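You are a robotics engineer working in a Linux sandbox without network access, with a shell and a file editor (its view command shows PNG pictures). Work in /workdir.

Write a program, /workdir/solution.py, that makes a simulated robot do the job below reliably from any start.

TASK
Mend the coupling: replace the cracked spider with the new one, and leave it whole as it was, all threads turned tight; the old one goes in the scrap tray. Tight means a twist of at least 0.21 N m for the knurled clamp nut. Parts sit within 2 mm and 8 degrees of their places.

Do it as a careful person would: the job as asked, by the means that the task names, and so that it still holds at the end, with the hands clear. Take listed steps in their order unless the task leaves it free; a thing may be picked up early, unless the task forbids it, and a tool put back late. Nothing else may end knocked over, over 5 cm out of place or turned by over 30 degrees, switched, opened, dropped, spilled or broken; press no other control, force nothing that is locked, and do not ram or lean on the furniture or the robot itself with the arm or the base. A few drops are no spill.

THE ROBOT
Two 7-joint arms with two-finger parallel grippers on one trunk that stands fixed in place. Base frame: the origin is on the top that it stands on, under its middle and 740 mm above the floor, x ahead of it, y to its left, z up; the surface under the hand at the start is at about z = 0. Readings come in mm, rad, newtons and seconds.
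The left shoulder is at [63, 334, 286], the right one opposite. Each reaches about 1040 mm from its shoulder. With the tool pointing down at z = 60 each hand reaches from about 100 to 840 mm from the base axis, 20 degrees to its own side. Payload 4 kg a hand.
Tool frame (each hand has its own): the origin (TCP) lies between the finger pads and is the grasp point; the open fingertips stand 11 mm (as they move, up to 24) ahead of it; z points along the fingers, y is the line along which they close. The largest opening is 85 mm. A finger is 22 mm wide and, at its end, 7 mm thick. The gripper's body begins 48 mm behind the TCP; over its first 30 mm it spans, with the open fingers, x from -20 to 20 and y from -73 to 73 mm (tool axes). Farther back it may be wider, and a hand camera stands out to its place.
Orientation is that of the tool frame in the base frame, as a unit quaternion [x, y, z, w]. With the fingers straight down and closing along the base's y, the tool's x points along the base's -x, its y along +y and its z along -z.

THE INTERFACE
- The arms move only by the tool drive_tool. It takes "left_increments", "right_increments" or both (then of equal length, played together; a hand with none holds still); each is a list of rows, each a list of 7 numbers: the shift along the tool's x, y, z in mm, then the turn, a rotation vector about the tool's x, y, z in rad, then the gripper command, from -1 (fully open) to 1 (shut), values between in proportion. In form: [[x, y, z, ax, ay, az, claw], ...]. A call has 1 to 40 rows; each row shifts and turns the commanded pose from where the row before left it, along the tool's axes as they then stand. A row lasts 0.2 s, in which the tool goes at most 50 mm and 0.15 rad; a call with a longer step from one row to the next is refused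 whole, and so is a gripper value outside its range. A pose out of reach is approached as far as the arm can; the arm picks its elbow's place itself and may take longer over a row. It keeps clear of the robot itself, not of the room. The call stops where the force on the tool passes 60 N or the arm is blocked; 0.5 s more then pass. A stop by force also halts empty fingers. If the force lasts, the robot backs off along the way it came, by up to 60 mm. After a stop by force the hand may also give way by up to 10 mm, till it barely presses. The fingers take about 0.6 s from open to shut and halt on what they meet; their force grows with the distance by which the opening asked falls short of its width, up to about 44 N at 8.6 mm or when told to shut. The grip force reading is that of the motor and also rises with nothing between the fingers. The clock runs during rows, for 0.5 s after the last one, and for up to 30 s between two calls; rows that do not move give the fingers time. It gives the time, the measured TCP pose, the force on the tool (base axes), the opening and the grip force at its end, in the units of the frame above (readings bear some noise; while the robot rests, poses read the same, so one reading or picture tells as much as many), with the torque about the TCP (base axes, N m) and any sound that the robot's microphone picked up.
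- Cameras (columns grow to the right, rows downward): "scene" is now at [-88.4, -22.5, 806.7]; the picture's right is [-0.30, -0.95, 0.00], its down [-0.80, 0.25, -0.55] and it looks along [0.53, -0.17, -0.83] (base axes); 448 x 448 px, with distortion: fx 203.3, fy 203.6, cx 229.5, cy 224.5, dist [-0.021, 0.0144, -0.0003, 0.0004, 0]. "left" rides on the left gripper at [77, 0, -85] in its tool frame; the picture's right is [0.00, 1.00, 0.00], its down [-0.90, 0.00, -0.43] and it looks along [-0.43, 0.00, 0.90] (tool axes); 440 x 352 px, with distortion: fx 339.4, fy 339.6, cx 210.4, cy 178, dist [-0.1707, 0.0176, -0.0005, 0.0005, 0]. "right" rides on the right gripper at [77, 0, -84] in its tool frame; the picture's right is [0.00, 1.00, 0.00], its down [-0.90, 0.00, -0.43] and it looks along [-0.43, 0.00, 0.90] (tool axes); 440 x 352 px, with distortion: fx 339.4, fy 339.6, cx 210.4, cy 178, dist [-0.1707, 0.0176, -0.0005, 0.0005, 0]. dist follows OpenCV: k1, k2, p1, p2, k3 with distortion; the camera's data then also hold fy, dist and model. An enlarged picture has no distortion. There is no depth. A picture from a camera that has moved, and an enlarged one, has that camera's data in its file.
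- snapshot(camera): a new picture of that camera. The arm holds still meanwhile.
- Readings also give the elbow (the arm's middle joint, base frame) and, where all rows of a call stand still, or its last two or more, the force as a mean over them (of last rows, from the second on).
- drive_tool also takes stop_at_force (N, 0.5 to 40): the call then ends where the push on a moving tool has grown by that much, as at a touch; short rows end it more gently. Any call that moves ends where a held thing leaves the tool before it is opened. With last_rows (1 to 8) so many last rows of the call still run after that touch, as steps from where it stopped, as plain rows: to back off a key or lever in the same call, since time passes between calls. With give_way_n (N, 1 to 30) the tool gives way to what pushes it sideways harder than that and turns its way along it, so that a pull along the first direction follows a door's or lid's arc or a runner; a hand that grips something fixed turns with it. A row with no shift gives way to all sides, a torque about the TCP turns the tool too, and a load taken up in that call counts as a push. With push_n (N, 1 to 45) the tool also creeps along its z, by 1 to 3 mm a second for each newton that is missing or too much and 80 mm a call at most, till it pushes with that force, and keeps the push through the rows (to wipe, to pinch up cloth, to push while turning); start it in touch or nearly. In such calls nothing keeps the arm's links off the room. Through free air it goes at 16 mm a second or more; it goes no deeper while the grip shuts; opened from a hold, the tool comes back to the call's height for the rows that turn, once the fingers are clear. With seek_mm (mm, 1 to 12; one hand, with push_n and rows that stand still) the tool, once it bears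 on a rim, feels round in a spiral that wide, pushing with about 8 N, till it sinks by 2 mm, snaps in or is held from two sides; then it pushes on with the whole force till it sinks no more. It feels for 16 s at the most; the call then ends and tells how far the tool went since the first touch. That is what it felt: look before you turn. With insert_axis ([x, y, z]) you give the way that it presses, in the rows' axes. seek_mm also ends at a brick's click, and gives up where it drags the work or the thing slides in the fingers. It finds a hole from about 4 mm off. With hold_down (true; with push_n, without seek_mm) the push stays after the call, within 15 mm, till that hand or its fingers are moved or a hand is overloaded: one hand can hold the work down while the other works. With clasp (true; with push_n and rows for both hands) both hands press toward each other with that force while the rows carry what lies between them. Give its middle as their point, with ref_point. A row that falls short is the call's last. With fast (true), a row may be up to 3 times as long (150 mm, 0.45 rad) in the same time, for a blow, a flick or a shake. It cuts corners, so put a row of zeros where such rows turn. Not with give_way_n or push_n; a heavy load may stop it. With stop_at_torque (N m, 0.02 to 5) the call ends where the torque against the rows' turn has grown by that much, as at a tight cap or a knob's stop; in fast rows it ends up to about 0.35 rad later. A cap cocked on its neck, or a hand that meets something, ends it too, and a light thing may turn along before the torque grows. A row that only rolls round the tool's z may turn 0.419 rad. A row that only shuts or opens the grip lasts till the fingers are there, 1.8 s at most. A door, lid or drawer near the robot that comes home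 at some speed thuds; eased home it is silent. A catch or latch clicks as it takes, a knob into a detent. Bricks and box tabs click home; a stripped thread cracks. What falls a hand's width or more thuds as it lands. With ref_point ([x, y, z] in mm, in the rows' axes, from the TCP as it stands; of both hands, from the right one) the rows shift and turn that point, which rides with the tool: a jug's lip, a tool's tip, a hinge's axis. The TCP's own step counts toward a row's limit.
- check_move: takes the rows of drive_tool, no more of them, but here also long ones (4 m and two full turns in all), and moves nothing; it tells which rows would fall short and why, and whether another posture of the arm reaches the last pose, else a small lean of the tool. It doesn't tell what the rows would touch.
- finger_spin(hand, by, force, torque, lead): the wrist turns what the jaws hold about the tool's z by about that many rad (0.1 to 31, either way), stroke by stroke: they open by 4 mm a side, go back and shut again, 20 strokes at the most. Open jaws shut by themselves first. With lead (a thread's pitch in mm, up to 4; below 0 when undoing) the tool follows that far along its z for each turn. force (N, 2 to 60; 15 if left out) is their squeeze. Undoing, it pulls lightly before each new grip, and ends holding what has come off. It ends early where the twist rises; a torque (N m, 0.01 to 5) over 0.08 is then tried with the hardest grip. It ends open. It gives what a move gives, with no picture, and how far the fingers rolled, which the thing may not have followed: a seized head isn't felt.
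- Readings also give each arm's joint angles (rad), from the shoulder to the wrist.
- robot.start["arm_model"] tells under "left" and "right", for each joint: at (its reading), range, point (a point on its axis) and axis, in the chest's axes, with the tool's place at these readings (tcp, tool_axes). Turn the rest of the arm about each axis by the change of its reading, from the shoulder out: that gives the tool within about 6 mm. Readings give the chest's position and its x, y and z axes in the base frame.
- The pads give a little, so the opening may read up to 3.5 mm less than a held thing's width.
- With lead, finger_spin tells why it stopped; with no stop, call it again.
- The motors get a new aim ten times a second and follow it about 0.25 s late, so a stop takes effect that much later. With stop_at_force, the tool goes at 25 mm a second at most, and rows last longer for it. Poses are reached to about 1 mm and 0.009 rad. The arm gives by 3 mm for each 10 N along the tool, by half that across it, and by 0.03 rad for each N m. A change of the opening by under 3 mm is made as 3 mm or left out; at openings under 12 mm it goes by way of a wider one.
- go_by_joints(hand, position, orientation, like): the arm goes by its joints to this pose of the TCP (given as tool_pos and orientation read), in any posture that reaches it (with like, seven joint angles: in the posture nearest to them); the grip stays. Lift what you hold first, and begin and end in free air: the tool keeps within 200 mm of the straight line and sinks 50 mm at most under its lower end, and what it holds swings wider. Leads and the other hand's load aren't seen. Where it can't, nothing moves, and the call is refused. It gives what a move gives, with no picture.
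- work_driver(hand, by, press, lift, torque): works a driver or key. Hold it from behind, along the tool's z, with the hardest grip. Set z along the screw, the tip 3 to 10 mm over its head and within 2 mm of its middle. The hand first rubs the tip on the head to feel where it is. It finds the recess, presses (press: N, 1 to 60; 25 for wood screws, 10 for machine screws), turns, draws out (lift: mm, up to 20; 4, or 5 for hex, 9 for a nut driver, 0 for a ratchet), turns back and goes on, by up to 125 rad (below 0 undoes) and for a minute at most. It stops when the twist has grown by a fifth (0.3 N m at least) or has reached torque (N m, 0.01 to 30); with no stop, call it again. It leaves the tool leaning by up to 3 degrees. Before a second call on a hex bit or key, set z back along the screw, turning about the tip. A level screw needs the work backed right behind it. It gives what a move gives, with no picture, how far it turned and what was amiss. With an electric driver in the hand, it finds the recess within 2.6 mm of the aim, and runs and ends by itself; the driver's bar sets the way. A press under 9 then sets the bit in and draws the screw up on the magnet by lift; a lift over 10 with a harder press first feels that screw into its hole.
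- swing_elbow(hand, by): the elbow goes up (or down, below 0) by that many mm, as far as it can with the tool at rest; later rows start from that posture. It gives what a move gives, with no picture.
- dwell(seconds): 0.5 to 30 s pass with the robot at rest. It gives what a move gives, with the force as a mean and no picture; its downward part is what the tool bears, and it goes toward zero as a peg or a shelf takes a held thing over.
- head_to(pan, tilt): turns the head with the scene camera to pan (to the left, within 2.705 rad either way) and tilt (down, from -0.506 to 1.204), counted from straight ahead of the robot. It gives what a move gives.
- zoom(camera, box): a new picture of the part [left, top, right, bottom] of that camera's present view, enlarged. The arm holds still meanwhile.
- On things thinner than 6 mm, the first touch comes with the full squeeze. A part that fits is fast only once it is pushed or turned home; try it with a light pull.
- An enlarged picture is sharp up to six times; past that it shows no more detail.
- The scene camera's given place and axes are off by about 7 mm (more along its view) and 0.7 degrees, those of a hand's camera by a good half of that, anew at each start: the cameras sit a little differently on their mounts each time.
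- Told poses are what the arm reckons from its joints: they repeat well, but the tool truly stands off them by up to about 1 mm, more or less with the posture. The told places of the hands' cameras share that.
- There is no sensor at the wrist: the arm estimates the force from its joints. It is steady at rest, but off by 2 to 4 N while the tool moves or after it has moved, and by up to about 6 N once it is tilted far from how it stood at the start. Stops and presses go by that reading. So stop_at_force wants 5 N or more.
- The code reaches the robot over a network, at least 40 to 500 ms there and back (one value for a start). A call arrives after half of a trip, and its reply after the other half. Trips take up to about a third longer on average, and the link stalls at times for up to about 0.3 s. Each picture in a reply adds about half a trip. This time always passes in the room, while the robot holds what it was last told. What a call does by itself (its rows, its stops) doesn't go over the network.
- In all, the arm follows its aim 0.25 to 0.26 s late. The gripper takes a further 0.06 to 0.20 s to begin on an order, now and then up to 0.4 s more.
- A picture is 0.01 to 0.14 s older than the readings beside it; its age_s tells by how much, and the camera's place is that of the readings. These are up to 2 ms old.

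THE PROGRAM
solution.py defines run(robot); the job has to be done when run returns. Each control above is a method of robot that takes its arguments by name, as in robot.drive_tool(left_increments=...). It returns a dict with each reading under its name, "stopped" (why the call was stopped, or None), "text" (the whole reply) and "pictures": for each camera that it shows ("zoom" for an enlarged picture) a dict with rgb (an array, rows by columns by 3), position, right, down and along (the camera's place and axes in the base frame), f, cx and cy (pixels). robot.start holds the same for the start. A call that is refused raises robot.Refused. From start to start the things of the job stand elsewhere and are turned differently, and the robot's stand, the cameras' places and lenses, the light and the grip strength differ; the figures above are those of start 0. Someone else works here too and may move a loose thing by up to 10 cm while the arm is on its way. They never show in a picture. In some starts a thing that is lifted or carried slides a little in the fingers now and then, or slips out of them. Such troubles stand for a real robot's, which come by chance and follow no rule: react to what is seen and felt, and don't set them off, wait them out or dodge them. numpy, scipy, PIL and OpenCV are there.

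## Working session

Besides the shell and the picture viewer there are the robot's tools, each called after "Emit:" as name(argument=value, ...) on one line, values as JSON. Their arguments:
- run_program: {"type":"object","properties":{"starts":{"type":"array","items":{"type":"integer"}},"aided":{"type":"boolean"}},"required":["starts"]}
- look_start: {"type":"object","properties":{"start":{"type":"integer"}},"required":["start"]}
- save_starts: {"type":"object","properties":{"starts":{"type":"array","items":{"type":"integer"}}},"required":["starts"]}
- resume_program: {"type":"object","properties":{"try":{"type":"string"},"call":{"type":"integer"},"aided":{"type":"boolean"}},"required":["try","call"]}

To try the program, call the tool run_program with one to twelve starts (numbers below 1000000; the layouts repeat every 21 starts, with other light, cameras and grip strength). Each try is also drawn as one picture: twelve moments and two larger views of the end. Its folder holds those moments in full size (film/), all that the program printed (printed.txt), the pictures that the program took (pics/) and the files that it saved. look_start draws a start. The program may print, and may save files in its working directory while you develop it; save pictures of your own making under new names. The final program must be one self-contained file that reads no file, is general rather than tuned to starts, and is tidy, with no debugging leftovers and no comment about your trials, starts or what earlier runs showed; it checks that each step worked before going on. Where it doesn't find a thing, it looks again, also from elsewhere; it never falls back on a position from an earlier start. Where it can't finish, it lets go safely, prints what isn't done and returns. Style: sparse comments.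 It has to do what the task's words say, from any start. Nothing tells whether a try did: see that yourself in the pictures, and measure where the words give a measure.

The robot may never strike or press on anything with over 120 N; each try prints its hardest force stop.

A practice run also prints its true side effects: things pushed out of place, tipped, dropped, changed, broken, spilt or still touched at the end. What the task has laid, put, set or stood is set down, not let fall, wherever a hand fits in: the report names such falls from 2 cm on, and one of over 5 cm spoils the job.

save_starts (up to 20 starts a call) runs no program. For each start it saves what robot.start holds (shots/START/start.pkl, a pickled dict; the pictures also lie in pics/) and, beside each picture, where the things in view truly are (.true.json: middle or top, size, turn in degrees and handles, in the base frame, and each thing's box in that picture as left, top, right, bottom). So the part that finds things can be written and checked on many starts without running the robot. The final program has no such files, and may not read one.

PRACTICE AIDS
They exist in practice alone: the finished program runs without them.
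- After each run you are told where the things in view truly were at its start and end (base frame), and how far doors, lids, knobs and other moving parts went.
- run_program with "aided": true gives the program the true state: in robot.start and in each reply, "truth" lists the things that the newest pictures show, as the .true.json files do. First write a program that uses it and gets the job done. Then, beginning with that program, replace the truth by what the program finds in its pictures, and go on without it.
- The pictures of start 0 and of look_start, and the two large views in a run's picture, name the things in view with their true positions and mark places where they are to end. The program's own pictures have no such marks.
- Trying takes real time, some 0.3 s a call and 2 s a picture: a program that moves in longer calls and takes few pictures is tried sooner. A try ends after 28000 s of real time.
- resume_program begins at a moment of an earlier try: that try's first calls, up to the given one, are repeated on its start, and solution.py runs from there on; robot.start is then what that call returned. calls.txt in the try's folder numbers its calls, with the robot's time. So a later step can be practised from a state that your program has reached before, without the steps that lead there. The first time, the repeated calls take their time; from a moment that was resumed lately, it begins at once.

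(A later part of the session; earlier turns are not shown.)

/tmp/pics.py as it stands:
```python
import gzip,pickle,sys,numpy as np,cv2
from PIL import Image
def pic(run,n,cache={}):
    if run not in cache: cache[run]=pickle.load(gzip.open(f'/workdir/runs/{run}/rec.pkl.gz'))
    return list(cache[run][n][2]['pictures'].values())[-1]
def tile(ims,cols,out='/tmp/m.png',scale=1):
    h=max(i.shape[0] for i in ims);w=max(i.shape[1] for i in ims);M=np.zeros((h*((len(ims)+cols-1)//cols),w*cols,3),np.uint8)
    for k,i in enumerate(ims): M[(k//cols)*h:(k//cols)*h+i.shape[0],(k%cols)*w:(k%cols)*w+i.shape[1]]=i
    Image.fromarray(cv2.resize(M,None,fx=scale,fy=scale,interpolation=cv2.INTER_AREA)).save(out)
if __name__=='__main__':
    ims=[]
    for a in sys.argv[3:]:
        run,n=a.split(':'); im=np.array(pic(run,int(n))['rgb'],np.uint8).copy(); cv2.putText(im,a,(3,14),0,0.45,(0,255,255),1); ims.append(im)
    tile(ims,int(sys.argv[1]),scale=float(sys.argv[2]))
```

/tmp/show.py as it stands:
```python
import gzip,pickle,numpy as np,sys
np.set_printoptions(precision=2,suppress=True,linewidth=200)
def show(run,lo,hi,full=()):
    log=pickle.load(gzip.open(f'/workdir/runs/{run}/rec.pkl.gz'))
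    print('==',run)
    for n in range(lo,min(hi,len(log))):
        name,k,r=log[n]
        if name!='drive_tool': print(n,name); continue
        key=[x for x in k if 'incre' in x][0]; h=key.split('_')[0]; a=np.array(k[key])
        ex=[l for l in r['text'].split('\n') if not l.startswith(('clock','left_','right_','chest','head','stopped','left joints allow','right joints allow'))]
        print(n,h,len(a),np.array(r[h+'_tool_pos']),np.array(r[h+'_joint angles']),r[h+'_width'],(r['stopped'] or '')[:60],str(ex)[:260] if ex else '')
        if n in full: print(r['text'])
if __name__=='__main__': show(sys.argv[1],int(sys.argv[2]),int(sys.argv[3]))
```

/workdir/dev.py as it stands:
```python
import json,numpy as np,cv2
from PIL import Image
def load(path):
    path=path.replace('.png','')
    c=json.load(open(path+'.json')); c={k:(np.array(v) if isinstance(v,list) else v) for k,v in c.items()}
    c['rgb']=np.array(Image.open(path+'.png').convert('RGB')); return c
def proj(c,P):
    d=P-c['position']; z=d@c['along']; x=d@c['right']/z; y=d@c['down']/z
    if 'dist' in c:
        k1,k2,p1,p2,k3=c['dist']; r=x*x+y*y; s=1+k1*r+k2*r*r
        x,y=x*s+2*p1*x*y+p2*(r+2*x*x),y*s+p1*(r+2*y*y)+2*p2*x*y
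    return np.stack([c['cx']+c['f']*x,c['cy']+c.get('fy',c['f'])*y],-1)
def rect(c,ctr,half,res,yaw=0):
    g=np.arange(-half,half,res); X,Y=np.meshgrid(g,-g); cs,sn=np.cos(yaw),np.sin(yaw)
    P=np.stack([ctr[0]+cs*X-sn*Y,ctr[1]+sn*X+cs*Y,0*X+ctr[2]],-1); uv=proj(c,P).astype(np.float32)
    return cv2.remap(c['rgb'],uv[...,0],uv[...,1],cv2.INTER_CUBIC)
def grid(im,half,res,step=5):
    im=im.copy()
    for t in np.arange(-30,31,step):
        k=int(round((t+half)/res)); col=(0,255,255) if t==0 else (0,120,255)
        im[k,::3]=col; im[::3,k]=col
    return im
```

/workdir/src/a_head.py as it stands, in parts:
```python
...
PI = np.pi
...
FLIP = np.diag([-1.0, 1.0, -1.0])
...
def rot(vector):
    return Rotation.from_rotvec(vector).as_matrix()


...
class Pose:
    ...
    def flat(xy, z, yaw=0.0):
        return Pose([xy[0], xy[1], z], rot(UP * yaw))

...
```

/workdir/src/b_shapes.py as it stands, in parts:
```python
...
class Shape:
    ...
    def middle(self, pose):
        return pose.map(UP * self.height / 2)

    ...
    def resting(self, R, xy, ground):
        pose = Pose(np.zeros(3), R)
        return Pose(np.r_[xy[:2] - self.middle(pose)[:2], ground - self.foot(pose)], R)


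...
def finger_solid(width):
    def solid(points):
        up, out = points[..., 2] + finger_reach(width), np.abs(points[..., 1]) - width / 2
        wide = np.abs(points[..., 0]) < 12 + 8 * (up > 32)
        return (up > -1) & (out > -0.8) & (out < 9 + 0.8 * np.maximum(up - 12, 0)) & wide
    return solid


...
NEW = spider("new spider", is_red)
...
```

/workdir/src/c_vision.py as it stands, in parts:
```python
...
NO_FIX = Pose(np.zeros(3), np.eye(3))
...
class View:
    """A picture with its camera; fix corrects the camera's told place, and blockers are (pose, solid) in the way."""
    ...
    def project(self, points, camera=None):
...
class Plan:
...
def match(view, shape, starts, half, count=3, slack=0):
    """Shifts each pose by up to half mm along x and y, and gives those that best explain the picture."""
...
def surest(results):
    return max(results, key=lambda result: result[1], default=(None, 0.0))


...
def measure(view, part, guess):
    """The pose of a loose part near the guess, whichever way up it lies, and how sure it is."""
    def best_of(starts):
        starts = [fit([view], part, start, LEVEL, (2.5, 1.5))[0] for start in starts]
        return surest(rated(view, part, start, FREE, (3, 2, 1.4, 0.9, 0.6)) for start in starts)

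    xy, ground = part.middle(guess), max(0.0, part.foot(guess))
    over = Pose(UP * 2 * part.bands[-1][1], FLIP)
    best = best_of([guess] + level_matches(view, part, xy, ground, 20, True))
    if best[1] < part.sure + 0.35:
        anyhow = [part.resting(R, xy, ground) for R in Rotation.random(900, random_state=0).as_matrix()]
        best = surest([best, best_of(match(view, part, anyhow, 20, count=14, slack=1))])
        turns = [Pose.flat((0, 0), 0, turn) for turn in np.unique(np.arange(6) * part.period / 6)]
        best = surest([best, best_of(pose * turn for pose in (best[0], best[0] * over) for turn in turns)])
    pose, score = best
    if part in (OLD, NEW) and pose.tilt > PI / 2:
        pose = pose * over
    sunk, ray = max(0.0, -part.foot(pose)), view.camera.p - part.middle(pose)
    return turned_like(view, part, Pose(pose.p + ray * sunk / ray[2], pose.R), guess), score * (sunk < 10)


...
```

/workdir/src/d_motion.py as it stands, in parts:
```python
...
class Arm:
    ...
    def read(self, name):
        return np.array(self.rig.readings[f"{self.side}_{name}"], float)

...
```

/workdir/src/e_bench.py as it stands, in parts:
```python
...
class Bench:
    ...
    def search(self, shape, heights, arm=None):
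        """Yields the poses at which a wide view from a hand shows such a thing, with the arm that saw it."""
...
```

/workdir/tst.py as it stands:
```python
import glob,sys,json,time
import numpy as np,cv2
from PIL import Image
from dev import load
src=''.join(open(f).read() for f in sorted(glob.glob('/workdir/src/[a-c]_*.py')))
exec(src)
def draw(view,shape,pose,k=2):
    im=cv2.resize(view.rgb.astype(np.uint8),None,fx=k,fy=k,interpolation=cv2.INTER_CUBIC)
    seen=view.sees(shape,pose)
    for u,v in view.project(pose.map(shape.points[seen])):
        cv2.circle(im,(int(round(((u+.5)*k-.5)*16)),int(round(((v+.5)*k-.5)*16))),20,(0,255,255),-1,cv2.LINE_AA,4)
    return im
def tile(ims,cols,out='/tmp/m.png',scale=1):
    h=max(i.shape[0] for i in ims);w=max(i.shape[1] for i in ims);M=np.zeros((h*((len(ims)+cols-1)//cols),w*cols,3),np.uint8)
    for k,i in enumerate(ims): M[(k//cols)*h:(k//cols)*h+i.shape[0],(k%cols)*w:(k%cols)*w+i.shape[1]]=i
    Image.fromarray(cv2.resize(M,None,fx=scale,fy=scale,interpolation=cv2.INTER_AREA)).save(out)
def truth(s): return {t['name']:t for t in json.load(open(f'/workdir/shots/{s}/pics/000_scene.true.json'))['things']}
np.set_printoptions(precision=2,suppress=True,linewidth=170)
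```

View /tmp/m.png

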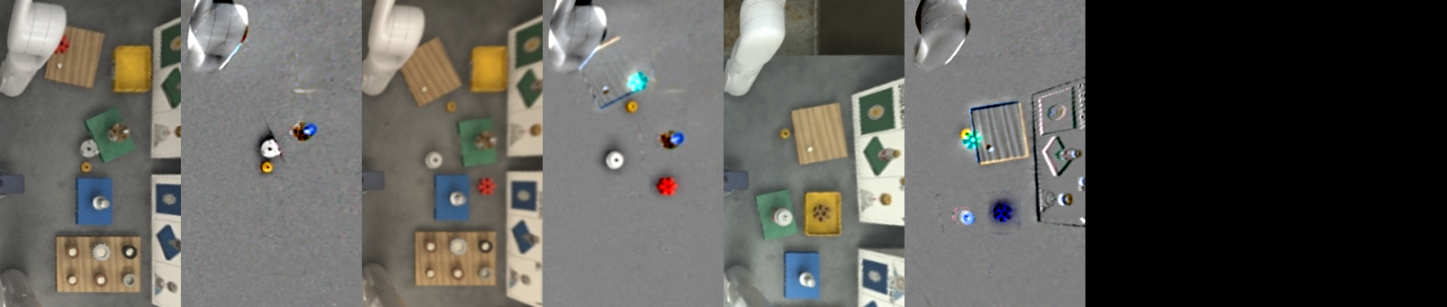

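```bash
cd /workdir && awk '$1>=145 && $1<=191' /tmp/r14_18.txt | cut -c1-200; python3 /tmp/show.py 014_start18 186 192; for s in 14 22; do echo == $s; grep -B7 -A3 'did not get' /tmp/r14_$s.txt | grep -v '^Trouble' | head -24 | cut -c1-260; done
```

```text
147     0   measure new spider -> ([ 238.7 -134.3    9.7] y48.8 t20.3, 0.99) TRUE [236.0, -134.0, 17.0] y79.0 t21
147     0 close_in right new spider [ 233.3 -131.7   34.4] y-162.7 t9.4 56.00
150   287 lift right
152   290 set_aside right right
152   290   free_spot -> [260.  -6.]
152   290 set_down right [260.  -6.   0.] _
155     0   measure new spider -> ([260.6  -7.   39.1] y104.9 t1.5, 0.96) TRUE [260.0, -6.0, 48.0] y135.0 t1
155     0   grip [ -4.6   0.2 -26.3] y-150.1 t19.4
161   302 pick new spider right
162     0   best_grasp -> (right, [260.   -6.   22.6] y-105.0 t0.0, 56.00)
165     0   measure new spider -> ([260.5  -4.7   0.2] y105.6 t0.5, 0.98) TRUE [260.0, -5.0, 8.0] y136.0 t0
165     0 close_in right new spider [260.4  -4.6  22.8] y-104.4 t0.5 56.00
169     0   best_grasp -> (right, [260.4  -4.6  22.8] y-164.4 t0.5, 56.00)
171     0   measure new spider -> ([282.9 -25.4   0.3] y104.7 t0.5, 0.98) TRUE [282.0, -25.0, 8.0] y135.0 t0
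172     0   best_grasp -> (right, [282.9 -25.2  22.9] y-165.3 t0.5, 56.00)
174     0   measure new spider -> ([282.7 -25.6   0.2] y104.7 t0.4, 0.99) TRUE [282.0, -25.0, 8.0] y135.0 t0
174     0 close_in right new spider [282.8 -25.4  22.8] y-165.3 t0.4 56.00
178     0   best_grasp -> (right, [282.8 -25.4  22.8] y134.7 t0.4, 56.00)
180     0   measure new spider -> ([283.  -25.4   0.1] y104.5 t0.2, 0.98) TRUE [282.0, -25.0, 8.0] y135.0 t0
180     0 close_in right new spider [283.  -25.4  22.7] y134.5 t0.2 56.00
184     0   best_grasp -> (right, [283.  -25.4  22.7] y-45.5 t0.2, 56.00)
186     0   measure new spider -> ([283.1 -25.5   0.3] y104.4 t0.6, 0.98) TRUE [282.0, -25.0, 8.0] y135.0 t0
186     0 close_in right new spider [283.  -25.3  22.9] y-45.6 t0.6 56.00
189   348 lift right
190   350 !!! TROUBLE in lift: the right arm did not get where it should
190   350 recover _
191   351     r n24 d[  -1.2    0.  -111.7] r0.00 -> [282.9 -25.3  70.7] F[0.  1.4 0.3] T-0.19 w34.0 stopped in row 5 (right hand): the held thing left the tool; the commanded  
191   351 !!! TROUBLE in recover: the new spider slipped out of the fingers
191   351 recover _
== 014_start18
186 zoom
187 right 2 [282.9 -24.7  44.2] [ 0.57  0.67 -0.52  2.06  0.61  0.57  0.82] 74.0  
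188 right 7 [282.5 -25.   25.5] [ 0.61  0.71 -0.47  2.06  0.64  0.54  0.79] 74.8  
189 right 1 [283.8 -22.7  30.6] [ 0.61  0.7  -0.48  2.05  0.64  0.55  0.79] 55.9  
190 right 3 [282.2 -26.3  53.3] [ 0.57  0.65 -0.53  2.06  0.6   0.59  0.82] 55.9  
191 right 24 [282.9 -25.3  70.7] [ 0.54  0.62 -0.57  2.04  0.56  0.65  0.86] 34.0 stopped in row 5 (right hand): the held thing left the tool; 
== 14
268   579   free_spot -> [ 254. -204.]
270   586 !!! TROUBLE in slide_on: the nut slipped out of the fingers
270   586 recover _
271   588 screw_on 
271   588 find nut
272   589     l n37 d[-529.6 -674.8   -4.5] r-1.70 -> [ 208.8 -182.5  210.5] F[ 0.   0.3 -1.3] T0.12 w85.1  ['left hand out of reach, approached as far as the arm can: row 2 (row 2: joint 6 at its end (1 is at the shoulder); sho
272   589 !!! TROUBLE in find: the left arm did not get where it should
272   589 recover _
273   590     l n2 d[-15.3  -0.2 -25.2] r0.00 -> [ 209.  -182.   215.6] F[-1.1 -0.5  0. ] T0.14 w85.1  ['left hand out of reach, approached as far as the arm can: row 1 (row 1: joint 6 at its end (1 is at the shoulder); sho
274   596 screw_on 
== 22
239     0 find hub
243     0   sightings hub -> ([ 355.5 -171.2   34.8] y90.0 t180.0, [ 325.8 -184.2   34.8] y-63.4 t180.0)
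246     0   measure hub -> ([ 355.3 -171.2   34.9] y35.0 t179.4, 0.94)
247     0   best_grasp -> (right, [ 361.9 -169.    26.8] y-161.9 t35.0, 54.00)
250     0   measure hub -> ([ 355.8 -171.2   35. ] y-151.3 t179.5, 0.88)
250     0 close_in right hub [ 362.3 -169.    26.8] y-162.2 t35.7 54.00
253   443 lift right
254   444 !!! TROUBLE in lift: the right arm did not get where it should
254   444 recover _
257   454 set_aside right
257   454   free_spot -> [ 353. -219.]
```

```bash
cd /workdir && for s in 34; do echo == $s; awk '/TROUBLE in slide_on: the nut/{p=1} p' /tmp/r14_$s.txt | grep -v '^Trouble' | grep -v -e 'free_spot' -e 'set_aside' -e ' lift ' -e 'pick nut' -e set_down | head -90 | cut -c1-180; done
```

```text
== 34
291   490 !!! TROUBLE in slide_on: the nut slipped out of the fingers
291   490 recover _
292   491 screw_on 
292   491 find nut
295     0   sightings nut -> ([ 278.1 -150.5   17. ] y0.0 t180.0) TRUE [278.0, -151.0, 9.0] y-144.0 t180
298     0   measure nut -> ([ 278.3 -150.8   17.2] y9.8 t179.4, 0.93) TRUE [278.0, -151.0, 9.0] y-144.0 t180
298     0 start_thread right
298     0 fetch nut right
299     0   best_grasp -> (right, [ 282.7 -158.3   26.1] y119.8 t35.0, 31.20)
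302     0   measure nut -> ([ 278.9 -151.3   17.1] y-55.6 t179.6, 0.99) TRUE [278.0, -151.0, 9.0] y-144.0 t180
302     0 close_in right nut [ 283.2 -158.9   26. ] y119.9 t35.0 31.20
310     0   measure nut -> ([ 276.1 -112.8   55. ] y44.6 t90.4, 0.92) TRUE [274.0, -105.0, 55.0] y15.0 t90
310     0   grip [  1.9  -0.2 -13.4] y119.9 t145.4
317     0   best_grasp -> (right, [270.7 -88.5  28.2] y-75.3 t35.0, 31.20)
320     0   measure nut -> ([ 273.1 -115.1   15.7] y46.6 t89.8, 0.94) TRUE [271.0, -107.0, 16.0] y15.0 t90
321     0   best_grasp -> (right, [265.9 -90.6  28.3] y-73.5 t35.0, 31.20)
323     0   measure nut -> ([ 272.8 -114.9   15.9] y46.6 t90.2, 0.94) TRUE [271.0, -107.0, 16.0] y15.0 t90
323     0 close_in right nut [265.6 -90.2  28.3] y-73.6 t35.4 31.20
331     0   measure nut -> ([ 273.1 -102.6   37.1] y45.0 t8.2, 0.86) TRUE [274.0, -106.0, 48.0] y-9.0 t1
331     0   grip [ 13.4  -0.1 -30.1] y120.4 t46.2
338     0   best_grasp -> (right, [ 275.  -105.    26.4] y-75.0 t0.0, 31.20)
341     0   measure nut -> ([ 275.9 -107.    -0. ] y45.0 t0.4, 0.95) TRUE [276.0, -107.0, 9.0] y-9.0 t0
341     0 close_in right nut [ 275.7 -107.    26.5] y-75.0 t0.4 31.20
346   568     r n5 d[   0.     0.8 -108.5] r0.00 -> [ 275.5 -107.1  158.7] F[-2.9  0.1  2.5] T-0.1 w0.0 stopped in row 5 (right hand): the held thing left the tool; the commanded  
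346   568 !!! TROUBLE in lift: the nut slipped out of the fingers
346   568 recover _
348   571 screw_on 
348   571 find nut
352     0   sightings nut -> ([ 195.9 -116.2   17. ] y0.0 t180.0) TRUE [196.0, -116.0, 9.0] y-149.0 t180
355     0   measure nut -> ([ 196.3 -116.7   17.1] y96.9 t179.7, 0.96) TRUE [196.0, -116.0, 9.0] y-149.0 t180
355     0 start_thread right
355     0 fetch nut right
356     0   best_grasp -> (right, [ 204.8 -118.9   26. ] y164.9 t35.0, 31.20)
359     0   measure nut -> ([ 196.4 -116.2   17.1] y73.2 t179.5, 0.96) TRUE [196.0, -116.0, 9.0] y-149.0 t180
359     0 close_in right nut [ 204.8 -118.5   26. ] y164.9 t35.1 31.20
365     0     check: right hand would fall short: row 9, 10 (row 9: joint 1, 7 at its end (1 is at the shoulder); short by 85.0 mm and 0.0 rad; another posture of the arm reaches t
366     0     check: right hand would fall short: row 10 (row 10: joint 1, 7 at its end (1 is at the shoulder); short by 27.0 mm and 0.0 rad; another posture of the arm reaches the
369     0   measure nut -> ([ 280.5 -110.6   55.7] y119.3 t89.9, 0.90) TRUE [275.0, -104.0, 55.0] y46.0 t90
369     0   grip [  1.8  -0.2 -12.8] y164.9 t145.2
370     0     check: right hand would fall short: row 5, 6 (row 5: joint 1, 7 at its end (1 is at the shoulder); short by 85.0 mm and 0.0 rad; another posture of the arm reaches th
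371     0     check: right hand would fall short: row 5 (row 5: joint 1, 7 at its end (1 is at the shoulder); short by 21.0 mm and 0.017 rad; another posture of the arm reaches the
376     0     check: right hand would fall short: row 6, 7 (row 6: joint 3, 7 at its end (1 is at the shoulder); short by 60.0 mm and 0.0 rad; another posture of the arm reaches th
379     0   measure nut -> ([210.6 -49.1  61.1] y106.4 t116.4, 0.92) TRUE [207.0, -43.0, 57.0] y11.0 t116
379     0   grip [  2.9  -0.1 -13.3] y167.7 t145.2
380     0     check: right hand would fall short: row 5, 6 (row 5: joint 3, 7 at its end (1 is at the shoulder); short by 53.0 mm and 0.0 rad; another posture of the arm reaches th
387     0   best_grasp -> (right, [198.3 -29.4  27.4] y-58.6 t35.0, 31.20)
390     0   measure nut -> ([199.6 -24.1  17. ] y-110.4 t179.9, 0.88) TRUE [200.0, -24.0, 9.0] y-60.0 t180
391     0   best_grasp -> (right, [195.3 -16.5  25.9] y-60.1 t35.0, 31.20)
393     0   measure nut -> ([199.9 -24.2  17.1] y-16.5 t179.8, 0.90) TRUE [200.0, -24.0, 9.0] y-60.0 t180
393     0 close_in right nut [195.5 -16.7  26. ] y-60.2 t34.8 31.20
399     0     check: right hand would fall short: row 7, 8 (row 7: joint 3, 7 at its end (1 is at the shoulder); short by 61.0 mm and 0.0 rad; another posture of the arm reaches th
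402     0   measure nut -> ([208.6 -48.2  61.9] y105.1 t116.9, 0.91) TRUE [205.0, -42.0, 58.0] y-61.0 t117
402     0   grip [  1.8  -0.3 -12.4] y165.1 t145.4
403     0     check: right hand would fall short: row 5, 6 (row 5: joint 3, 7 at its end (1 is at the shoulder); short by 61.0 mm and 0.0 rad; another posture of the arm reaches th
410     0   best_grasp -> (right, [198.6 -29.2  27.4] y-60.0 t35.0, 31.20)
413     0   measure nut -> ([200.9 -30.7  17.1] y-128.6 t179.8, 0.86) TRUE [201.0, -31.0, 9.0] y-66.0 t180
414     0   best_grasp -> (right, [196.5 -23.1  26. ] y-60.3 t35.0, 31.20)
416     0   measure nut -> ([200.8 -30.9  17.1] y-46.7 t179.8, 0.89) TRUE [201.0, -31.0, 9.0] y-66.0 t180
416     0 close_in right nut [196.4 -23.3  26. ] y-60.3 t34.8 31.20
422     0     check: right hand would fall short: row 7, 8 (row 7: joint 3, 7 at its end (1 is at the shoulder); short by 61.0 mm and 0.0 rad; another posture of the arm reaches th
425     0   measure nut -> ([209.4 -48.9  61.5] y105.0 t116.5, 0.92) TRUE [206.0, -42.0, 58.0] y-72.0 t116
425     0   grip [  1.3  -0.5 -12.7] y164.4 t145.2
426     0     check: right hand would fall short: row 5, 6 (row 5: joint 3, 7 at its end (1 is at the shoulder); short by 62.0 mm and 0.0 rad; another posture of the arm reaches th
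433     0   best_grasp -> (right, [198.6 -29.2  27.4] y-59.9 t35.0, 31.20)
436     0   measure nut -> ([198.5 -27.4  17. ] y68.6 t179.9, 0.87) TRUE [198.0, -27.0, 9.0] y-67.0 t180
437     0   best_grasp -> (right, [194.  -19.9  25.9] y-59.4 t35.0, 31.20)
439     0   measure nut -> ([198.5 -26.5  17.1] y48.3 t179.7, 0.89) TRUE [198.0, -27.0, 9.0] y-67.0 t180
439     0 close_in right nut [194.1 -19.   26. ] y-59.5 t34.8 31.20
445     0     check: right hand would fall short: row 7, 8 (row 7: joint 3, 7 at its end (1 is at the shoulder); short by 63.0 mm and 0.0 rad; another posture of the arm reaches th
448     0   measure nut -> ([210.2 -48.7  61.5] y104.8 t117.1, 0.93) TRUE [207.0, -42.0, 57.0] y-76.0 t117
448     0   grip [  1.8  -0.1 -12.5] y164.7 t145.5
449     0     check: right hand would fall short: row 5, 6 (row 5: joint 3, 7 at its end (1 is at the shoulder); short by 63.0 mm and 0.0 rad; another posture of the arm reaches th
456     0   best_grasp -> (right, [198.6 -29.2  27.4] y-60.1 t35.0, 31.20)
459     0   measure nut -> ([205.  -19.9  17.2] y-165.0 t179.2, 0.89) TRUE [206.0, -20.0, 9.0] y-105.0 t180
460     0   best_grasp -> (right, [200.7 -12.4  26.1] y-60.5 t35.0, 31.20)
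462     0   measure nut -> ([205.4 -20.   17.1] y77.6 t179.6, 0.87) TRUE [206.0, -20.0, 9.0] y-105.0 t180
462     0 close_in right nut [201.3 -12.6  26.1] y-60.3 t33.9 31.20
468     0     check: right hand would fall short: row 7, 8 (row 7: joint 3, 7 at its end (1 is at the shoulder); short by 61.0 mm and 0.0 rad; another posture of the arm reaches th
471     0   measure nut -> ([209.6 -48.4  60.8] y105.3 t117.6, 0.93) TRUE [206.0, -42.0, 57.0] y-125.0 t117
471     0   grip [  2.4  -0.3 -12.8] y165.0 t146.2
472     0     check: right hand would fall short: row 5, 6 (row 5: joint 3, 7 at its end (1 is at the shoulder); short by 62.0 mm and 0.0 rad; another posture of the arm reaches th
479     0   best_grasp -> (right, [198.7 -29.3  27.3] y-60.2 t35.0, 31.20)
482     0   measure nut -> ([196.1 -33.5  17. ] y-54.8 t179.8, 0.85) TRUE [196.0, -34.0, 9.0] y-100.0 t180
483     0   best_grasp -> (right, [191.8 -25.9  26. ] y-60.4 t35.0, 31.20)
485     0   measure nut -> ([196.1 -33.6  17.1] y65.8 t179.6, 0.88) TRUE [196.0, -34.0, 9.0] y-100.0 t180
485     0 close_in right nut [191.8 -26.   26.1] y-60.4 t34.6 31.20
491     0     check: right hand would fall short: row 7, 8 (row 7: joint 3, 7 at its end (1 is at the shoulder); short by 59.0 mm and 0.0 rad; another posture of the arm reaches th
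494     0   measure nut -> ([209.3 -48.2  60.9] y105.8 t117.4, 0.90) TRUE [206.0, -42.0, 57.0] y-120.0 t117
494     0   grip [  1.4  -0.4 -12.1] y165.3 t145.8
495     0     check: right hand would fall short: row 5, 6 (row 5: joint 3, 7 at its end (1 is at the shoulder); short by 61.0 mm and 0.0 rad; another posture of the arm reaches th
```

```bash
cd /workdir && python3 /tmp/pics.py 4 0.7 014_start18:{147,165,171,174,180,186,197,200}; python3 replay.py 014_start18 calls 147 190 | grep -v measure | cut -c1-170; python3 replay.py 014_start22 calls 250 256 | cut -c1-250
```

```text
147     0 close_in right new spider [ 233.3 -131.7   34.4] y-162.7 t9.4 56.00
148   282     r n2 d[-0.2 -3.5 22.1] r-0.00 -> [ 232.9 -132.4   67.9] F[-0.3  1.4  0.1] T0.09 w74.0  
149   285     r n10 d[ 0.4 -5.7 32.7] r-0.00 -> [ 232.7 -132.4   34.9] F[-0.8 -0.2  1.8] T0.05 w74.0  
150   287     r n1 d[0. 0. 0.] r0.00 -> [ 232.6 -132.5   35.1] F[-0.2 -0.2  1.7] T-0.03 w55.9  
150   287 lift right
151   288     r n4 d[ -0.1   4.9 -29.6] r0.00 -> [ 233.6 -132.4   65.1] F[0.9 0.2 0.5] T-0.01 w55.9  
152   290     r n4 d[ -0.5  16.3 -98.9] r0.00 -> [ 232.7 -132.3  165.7] F[-0.2  0.2 -0.1] T-0.03 w55.9  
152   290 set_aside right right
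152   290   free_spot -> [260.  -6.]
152   290 set_down right [260.  -6.   0.] _
154   294     r n16 d[135.5 -71.5  66.2] r-1.02 -> [261.3  -3.3  65.5] F[-1.2 -0.2  1.2] T0.15 w55.9  
155     0   grip [ -4.6   0.2 -26.3] y-150.1 t19.4
157   295     r n2 d[ 4.9 -0.6 10.3] r-0.00 -> [260.8  -1.8  54. ] F[-0.4 -0.7  1. ] T0.07 w55.9  
158   297     r n6 d[ 7.   0.3 19.6] r-0.00 -> [261.7  -2.1  33.1] F[0.4 0.3 0.8] T-0.04 w55.9  
159   299     r n9 d[ 5.   0.1 14.2] r0.00 -> [261.4  -1.7  25.8] F[0.1 0.7 1.2] T0.1 w55.9 stopped in row 8 (right hand): the force on the tool changed by as much as  
160   301     r n1 d[0. 0. 0.] r0.00 -> [261.4  -1.7  25.7] F[0.2 0.6 0.8] T0.1 w68.0  
161   302     r n3 d[-19.7  -0.5 -56.7] r0.00 -> [261.5  -1.2  86. ] F[-1.6 -0.1  0.8] T0.05 w68.0  
161   302 pick new spider right
162     0   best_grasp -> (right, [260.   -6.   22.6] y-105.0 t0.0, 56.00)
163   303     r n1 d[0. 0. 0.] r0.00 -> [261.5  -1.2  86.1] F[-1.9  0.   0.9] T0.08 w74.0  
164   306     r n12 d[-30.6  -0.8  13.7] r0.01 -> [259.6  -6.1  77.4] F[0.7 0.6 2.1] T-0.01 w74.0  
165     0 close_in right new spider [260.4  -4.6  22.8] y-104.4 t0.5 56.00
166   308     r n2 d[ 1.7  0.1 33.2] r-0.01 -> [260.3  -4.7  44.5] F[0.3 0.9 2.4] T-0.11 w74.0  
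167   310     r n7 d[ 0.2 -0.1 21.5] r-0.00 -> [260.8  -4.5  30.5] F[1.  1.1 2.4] T0.18 w74.0 stopped in row 7 (right hand): the force on the tool changed by as much as  
168   311     r n3 d[ -0.5  -0.1 -47.3] r0.00 -> [259.5  -4.4  77.6] F[-1.   1.   0.5] T-0.1 w74.0  
169     0   best_grasp -> (right, [260.4  -4.6  22.8] y-164.4 t0.5, 56.00)
170   316     r n18 d[-0.4  0.1 -0.1] r1.05 -> [260.3  -4.8  77.5] F[0.1 0.5 2.4] T0.04 w74.0  
172     0   best_grasp -> (right, [282.9 -25.2  22.9] y-165.3 t0.5, 56.00)
173   320     r n10 d[16.3 25.6  0. ] r0.01 -> [282.9 -25.3  77.7] F[0.3 0.3 0.6] T0.11 w74.0  
174     0 close_in right new spider [282.8 -25.4  22.8] y-165.3 t0.4 56.00
175   321     r n2 d[-0.2 -0.2 33.5] r-0.00 -> [282.5 -25.8  44.3] F[-0.2  1.7  2.6] T0.1 w74.0  
176   324     r n7 d[ 0.2 -0.3 21.5] r-0.00 -> [282.4 -24.9  26.4] F[0.3 2.  4.2] T0.1 w74.0 stopped in row 7 (right hand): the force on the tool changed by as much as  
177   325     r n3 d[  0.2   1.1 -51.4] r-0.00 -> [283.6 -25.7  77.7] F[-1.2  1.  -0.3] T-0.02 w74.0  
178     0   best_grasp -> (right, [282.8 -25.4  22.8] y134.7 t0.4, 56.00)
179   330     r n18 d[-1.3 -0.3 -0.1] r1.05 -> [283.6 -26.5  76.8] F[1.3 1.4 0.5] T0.04 w74.0  
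180     0 close_in right new spider [283.  -25.4  22.7] y134.5 t0.2 56.00
181   331     r n2 d[-0.6 -0.4 33.4] r0.00 -> [283.7 -25.9  43.7] F[0.3 1.7 0.9] T0.01 w74.0  
182   334     r n7 d[-0.5  0.1 21.1] r0.00 -> [283.4 -25.2  26.9] F[0.  1.  3.5] T0.15 w74.0 stopped in row 7 (right hand): the force on the tool changed by as much as  
183   335     r n3 d[  0.1   0.5 -50.8] r0.00 -> [282.4 -25.4  77.3] F[-0.6  0.3  1.2] T-0.12 w74.0  
184     0   best_grasp -> (right, [283.  -25.4  22.7] y-45.5 t0.2, 56.00)
185   343     r n34 d[ 0.2 -0.6 -0.2] r-3.15 -> [282.5 -25.9  77.4] F[0.5 1.7 1.2] T0.05 w74.0  
186     0 close_in right new spider [283.  -25.3  22.9] y-45.6 t0.6 56.00
187   345     r n2 d[ 0.2  0.4 33.1] r0.00 -> [282.9 -24.7  44.2] F[-0.8  2.6  2.3] T0.05 w74.0  
188   347     r n7 d[-0.1 -0.  21.4] r0.00 -> [282.5 -25.   25.5] F[-1.5  2.5  8.3] T-0.03 w74.8  
189   348     r n1 d[0. 0. 0.] r0.00 -> [283.8 -22.7  30.6] F[ 1.6  2.9 21.3] T0.03 w55.9  
189   348 lift right
190   350     r n3 d[ -0.6  -0.3 -30. ] r0.00 -> [282.2 -26.3  53.3] F[-0.5  0.5  0.4] T-0.04 w55.9  
190   350 !!! TROUBLE in lift: the right arm did not get where it should
Trouble: the right arm did not get where it should.
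190   350 recover _
end
Trouble: the hub slipped out of the fingers.
250     0   measure hub -> ([ 355.8 -171.2   35. ] y-151.3 t179.5, 0.88)
250     0 close_in right hub [ 362.3 -169.    26.8] y-162.2 t35.7 54.00
251   439     r n2 d[10.2  0.6 13.4] r0.00 -> [ 362.5 -169.1   65.7] F[-1.   1.5  1. ] T0.23 w72.4  
252   442     r n11 d[22.5  0.2 31.3] r0.00 -> [ 361.9 -168.5   27.3] F[-0.7  0.4  0.3] T0.2 w72.4  
253   443     r n1 d[0. 0. 0.] r0.00 -> [ 364.6 -165.3   30.8] F[1.7 3.7 6.8] T-0.19 w53.6  
253   443 lift right
254   444     r n3 d[-17.4  -0.4 -24.4] r0.00 -> [ 361.9 -168.8   57.6] F[-1.4  1.5 -4.2] T-0.02 w53.6  
254   444 !!! TROUBLE in lift: the right arm did not get where it should
Trouble: the right arm did not get where it should.
254   444 recover _
255   450     r n23 d[-62.6  -0.7 -87.2] r0.00 -> [ 362.8 -169.   164.8] F[ 1.   0.1 -3.3] T-0.04 w53.6  
256   451     r n4 d[-43.7  -0.5 -60.9] r0.00 -> [ 363.1 -169.2  240. ] F[-1.2  2.  -2.7] T0.09 w53.6  
end
```

View /tmp/m.png

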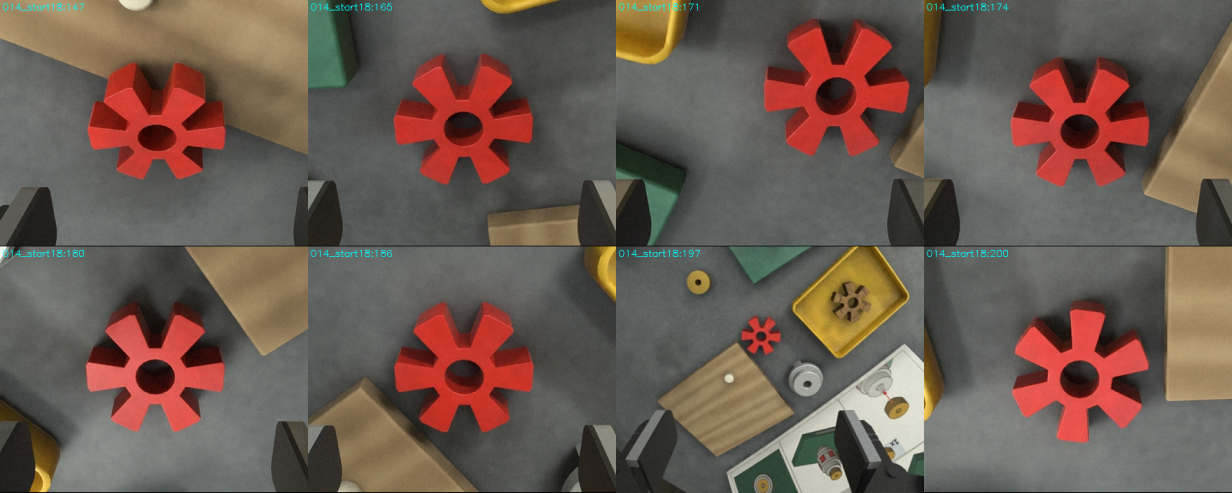

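```bash
cd /workdir && python3 - <<'E'
import re,glob,collections,numpy as np
S=collections.defaultdict(list)
for f in glob.glob('/tmp/r14_*.txt'):
    for l in open(f):
        m=re.search(r'measure (.*) -> \(\[(.*?)\] y\S+ t(\S+), (\S+)\) TRUE \[(.*?)\] y\S+ t(\d+)',l)
        if not m: continue
        p=np.array(m[2].split(),float); t=np.array(m[5].split(','),float); tt=float(m[6]); tg=float(m[3])
        if 'spider' in m[1]: tt=min(tt,180-tt)
        good=np.hypot(*(p-t)[:2])<22 and abs(tt-tg)<10
        S[m[1],good].append(float(m[4]))
for k,v in sorted(S.items()): v=np.sort(v); print(k,len(v),v[:8] if k[1] else v[::-1][:12])
import gzip,pickle
for run in sorted(glob.glob('runs/013_*')):
    log=pickle.load(gzip.open(run+'/rec.pkl.gz'))
    j=np.array([r['right_joint angles'] for n,k,r in log[1:420] if 'right_joint angles' in r]); l=np.array([r['left_joint angles'] for n,k,r in log[1:420] if 'left_joint angles' in r])
    print(run[5:],'R J3',j[5::25,2].round(1),'L',l[5:,2].min().round(1),l[5:,2].max().round(1))
print([r for r in log[0][2]['arm_model']['right']['range']])
E
```

```text
('cracked spider', True) 22 [0.93 0.94 0.94 0.94 0.94 0.95 0.95 0.95]
('hub', np.False_) 20 [0.61 0.6  0.59 0.56 0.52 0.52 0.51 0.51 0.51 0.5  0.48 0.47]
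('hub', True) 127 [0.65 0.69 0.7  0.72 0.73 0.73 0.73 0.74]
('new spider', np.False_) 1 [0.4]
('new spider', True) 62 [0.75 0.76 0.79 0.8  0.8  0.81 0.82 0.86]
('nut', np.False_) 2 [0.01 0.  ]
('nut', True) 100 [0.71 0.85 0.85 0.86 0.86 0.86 0.87 0.87]
013_start15 R J3 [-0.4  1.2  1.4 -0.7 -0.2 -0.7 -0.8 -1.1 -1.1] L 0.1 0.1
013_start2 R J3 [-0.5  0.9  0.7 -1.1 -0.4 -0.5 -1.1 -1.4 -1.4 -1.5 -1.2] L 0.1 0.1
013_start24 R J3 [-0.5  0.7  0.7 -1.  -0.4 -2.5 -2.5 -1.2 -2.2 -2.6 -2.7 -2.5] L 0.1 0.1
013_start26 R J3 [-0.1  1.4  1.4 -0.8 -0.2 -0.5 -0.6 -0.7 -0.8] L 0.1 0.1
013_start28 R J3 [-0.1  1.3  1.4 -1.2 -0.7 -0.9 -1.5 -1.3 -1.4 -1.3 -1.2 -1.3 -1.4 -0.9] L 0.1 0.1
013_start30 R J3 [-0.6  1.2  1.4 -0.5 -0.1 -0.3  1.2  1.1 -1.4 -0.6] L 0.1 0.1
013_start33 R J3 [-0.1  1.5  1.5 -1.  -0.4 -1.4 -1.2 -1.4  1.1 -1.1] L 0.1 0.1
013_start35 R J3 [ 0.1 -0.4 -0.4 -0.4 -0.4 -0.3  0.2  0.2  0.2  0.2  0.2  0.2] L -1.3 1.4
013_start6 R J3 [ 0.  -1.7 -1.7 -1.7 -1.7 -0.8 -0.7 -0.7 -0.7 -0.7 -0.7] L -1.2 1.3
[[-3.05433, 3.05433], [-2.19911, 2.19911], [-3.05433, 3.05433], [0.03491, 2.53073], [-3.05433, 3.05433], [-2.04204, 2.04204], [-3.05433, 3.05433]]
```

```bash
cd /workdir && cat > /tmp/mk2.py <<'E'
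import gzip,pickle,glob,numpy as np,sys
sys.path[:0]=['/workdir']
from tst import *
names={'knurled clamp nut':'NUT','upper coupling hub':'HUB','new spider':'NEW'}
out=[]
for run in sorted(glob.glob('/workdir/runs/014_*')):
    log=pickle.load(gzip.open(run+'/rec.pkl.gz')); last={}
    for n,(name,k,r) in enumerate(log):
        if name!='zoom' or 'pictures' not in r: continue
        pic=r['pictures']['zoom']; v=View(pic); side=k['camera']
        for t in r.get('truth',[]):
            if t['name'] not in names: continue
            c=np.array(t['centre']); px=v.project(c); tilt=t.get('tilt',0)
            if np.abs(px-v.size/2).max()>70 or c[2]>35 or not 8<tilt<172: continue
            key=(t['name'],tuple(np.round(c/4)))
            last[key]=last.get(key,0)+1
            if last[key]>5: continue
            hand=Pose(r[side+'_tool_pos'] if side+'_tool_pos' in r else [0,0,999],Rotation.from_quat(r[side+'_orientation']).as_matrix()@FLIP if side+'_orientation' in r else np.eye(3))
            out.append(dict(run=run[-11:],n=n,part=names[t['name']],truth=t,pic={a:(np.uint8(b) if a=='rgb' else b) for a,b in pic.items()},hand=(hand.p,hand.R),width=float(r.get(side+'_width',85))))
pickle.dump(out,open('/workdir/tilted.pkl','wb')); print(len(out))
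E
python3 /tmp/mk2.py
cat > /tmp/tm2.py <<'E'
import sys; sys.path[:0]=['/workdir','/tmp']
from tst import *
import pickle
D=pickle.load(open('/workdir/tilted.pkl','rb'))
ims=[]
for i,d in enumerate(D):
    t=d['truth']; part=globals()[d['part']]
    if part is NEW: continue
    v=View(d['pic'],NO_FIX,[(Pose(*d['hand']),finger_solid(d['width']))]); t0=time.time()
    rng=np.random.default_rng(i)
    pose,score=measure(v,part,Pose.flat(np.array(t['centre'][:2])+rng.uniform(-9,9,2),0))
    err=part.middle(pose)-t['centre']; tt=t['tilt']
    bad=np.abs(err).max()>7 or abs(np.degrees(pose.tilt)-tt)>6
    print(i,d['run'],d['n'],d['part'],f"true t{t['tilt']} got t{np.degrees(pose.tilt):.0f} err{err.round(0)} s{score:.2f} {time.time()-t0:.1f}s",'BAD' if bad else '')
    if bad: im=draw(v,part,pose,1); cv2.putText(im,str(i),(3,20),0,0.7,(0,255,255),2); ims.append(im)
if ims: tile(ims[:12],4,scale=0.75)
E
python3 /tmp/tm2.py
```

```text
30
0 014_start10 193 HUB true t135 got t154 err[5. 1. 5.] s0.52 4.7s BAD
1 014_start10 197 HUB true t135 got t136 err[ 1.  0. 10.] s0.77 3.4s BAD
2 014_start10 204 HUB true t135 got t154 err[5. 2. 5.] s0.50 4.2s BAD
3 014_start10 207 HUB true t135 got t136 err[-6.  3.  7.] s0.93 2.8s BAD
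4 014_start10 211 HUB true t135 got t169 err[-1.  2. -1.] s0.44 2.6s BAD
5 014_start14 217 HUB true t114 got t114 err[-2. -0.  7.] s0.80 3.1s 
6 014_start14 222 HUB true t114 got t114 err[-5.  1.  5.] s0.79 2.7s 
7 014_start14 343 NUT true t90 got t90 err[ 5. -0.  4.] s0.73 1.5s 
10 014_start15 260 HUB true t90 got t89 err[1. 5. 1.] s0.88 2.7s 
11 014_start15 263 HUB true t90 got t89 err[1. 5. 1.] s0.92 2.9s 
14 014_start18 260 HUB true t90 got t89 err[-3. -1.  0.] s0.86 4.3s 
15 014_start18 263 HUB true t90 got t89 err[-3. -1.  0.] s0.86 4.3s 
16 014_start22 360 HUB true t90 got t89 err[ 0. -1.  1.] s0.91 3.5s 
17 014_start26 234 HUB true t114 got t114 err[-2. -2. 10.] s0.68 4.8s BAD
18 014_start26 238 HUB true t114 got t114 err[-4.  1.  7.] s0.74 3.5s BAD
19 014_start26 285 HUB true t114 got t114 err[4. 5. 7.] s0.76 3.0s BAD
20 014_start26 288 HUB true t114 got t114 err[4. 5. 7.] s0.77 3.3s BAD
21 014_start26 362 NUT true t90 got t90 err[-2.  0.  8.] s0.98 2.0s BAD
22 014_start26 366 NUT true t90 got t90 err[-1. -2.  7.] s0.81 1.6s BAD
23 014_start29 284 NUT true t90 got t90 err[-7.  3.  1.] s0.86 1.2s 
24 014_start34 203 HUB true t90 got t89 err[-3.  5.  1.] s0.86 2.5s 
25 014_start34 206 HUB true t90 got t89 err[-3.  5.  1.] s0.86 2.5s 
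26 014_start34 320 NUT true t90 got t90 err[-2.  6.  1.] s0.95 1.1s 
27 014_start34 323 NUT true t90 got t90 err[-2.  6.  1.] s0.95 1.2s 
```

```bash
cd /workdir && python3 - <<'E'
s=open('src/c_vision.py').read()
old=s[s.index("    if best[1] < part.sure + 0.35:\n"):s.index("    pose, score = best\n")]
new='''    for spread in (PI, 0.5, 0.3) if best[1] < part.sure + 0.35 else ():
        turns = Rotation.random(900, random_state=0).as_rotvec()[:int(290 * spread)] * spread / PI
        starts = [part.resting(rot(turn) @ best[0].R, xy, ground) for turn in turns]
        best = surest([best, best_of(match(view, part, starts, 20, count=int(5 + 3 * spread), slack=1))])
        spins = [Pose.flat((0, 0), 0, turn) for turn in np.unique(np.arange(6) * part.period / 6)]
        best = surest([best, best_of(pose * spin for pose in (best[0], best[0] * over) for spin in spins)])
        if best[1] > part.sure + 0.35:
            break
'''
s=s.replace(old,new)
open('src/c_vision.py','w').write(s)
E
python3 /tmp/tm2.py | head -8
```

```text
0 014_start10 193 HUB true t135 got t135 err[6. 2. 7.] s0.84 3.0s BAD
1 014_start10 197 HUB true t135 got t136 err[ 1.  0. 10.] s0.80 2.5s BAD
2 014_start10 204 HUB true t135 got t136 err[6. 2. 7.] s0.84 2.7s BAD
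3 014_start10 207 HUB true t135 got t136 err[-6.  3.  7.] s0.94 3.0s BAD
4 014_start10 211 HUB true t135 got t136 err[-1.  1. 10.] s0.79 4.3s BAD
5 014_start14 217 HUB true t114 got t114 err[-2. -0.  7.] s0.79 2.9s 
6 014_start14 222 HUB true t114 got t114 err[-5.  1.  5.] s0.79 2.7s 
7 014_start14 343 NUT true t90 got t90 err[ 6. -0.  4.] s0.73 1.6s 
```

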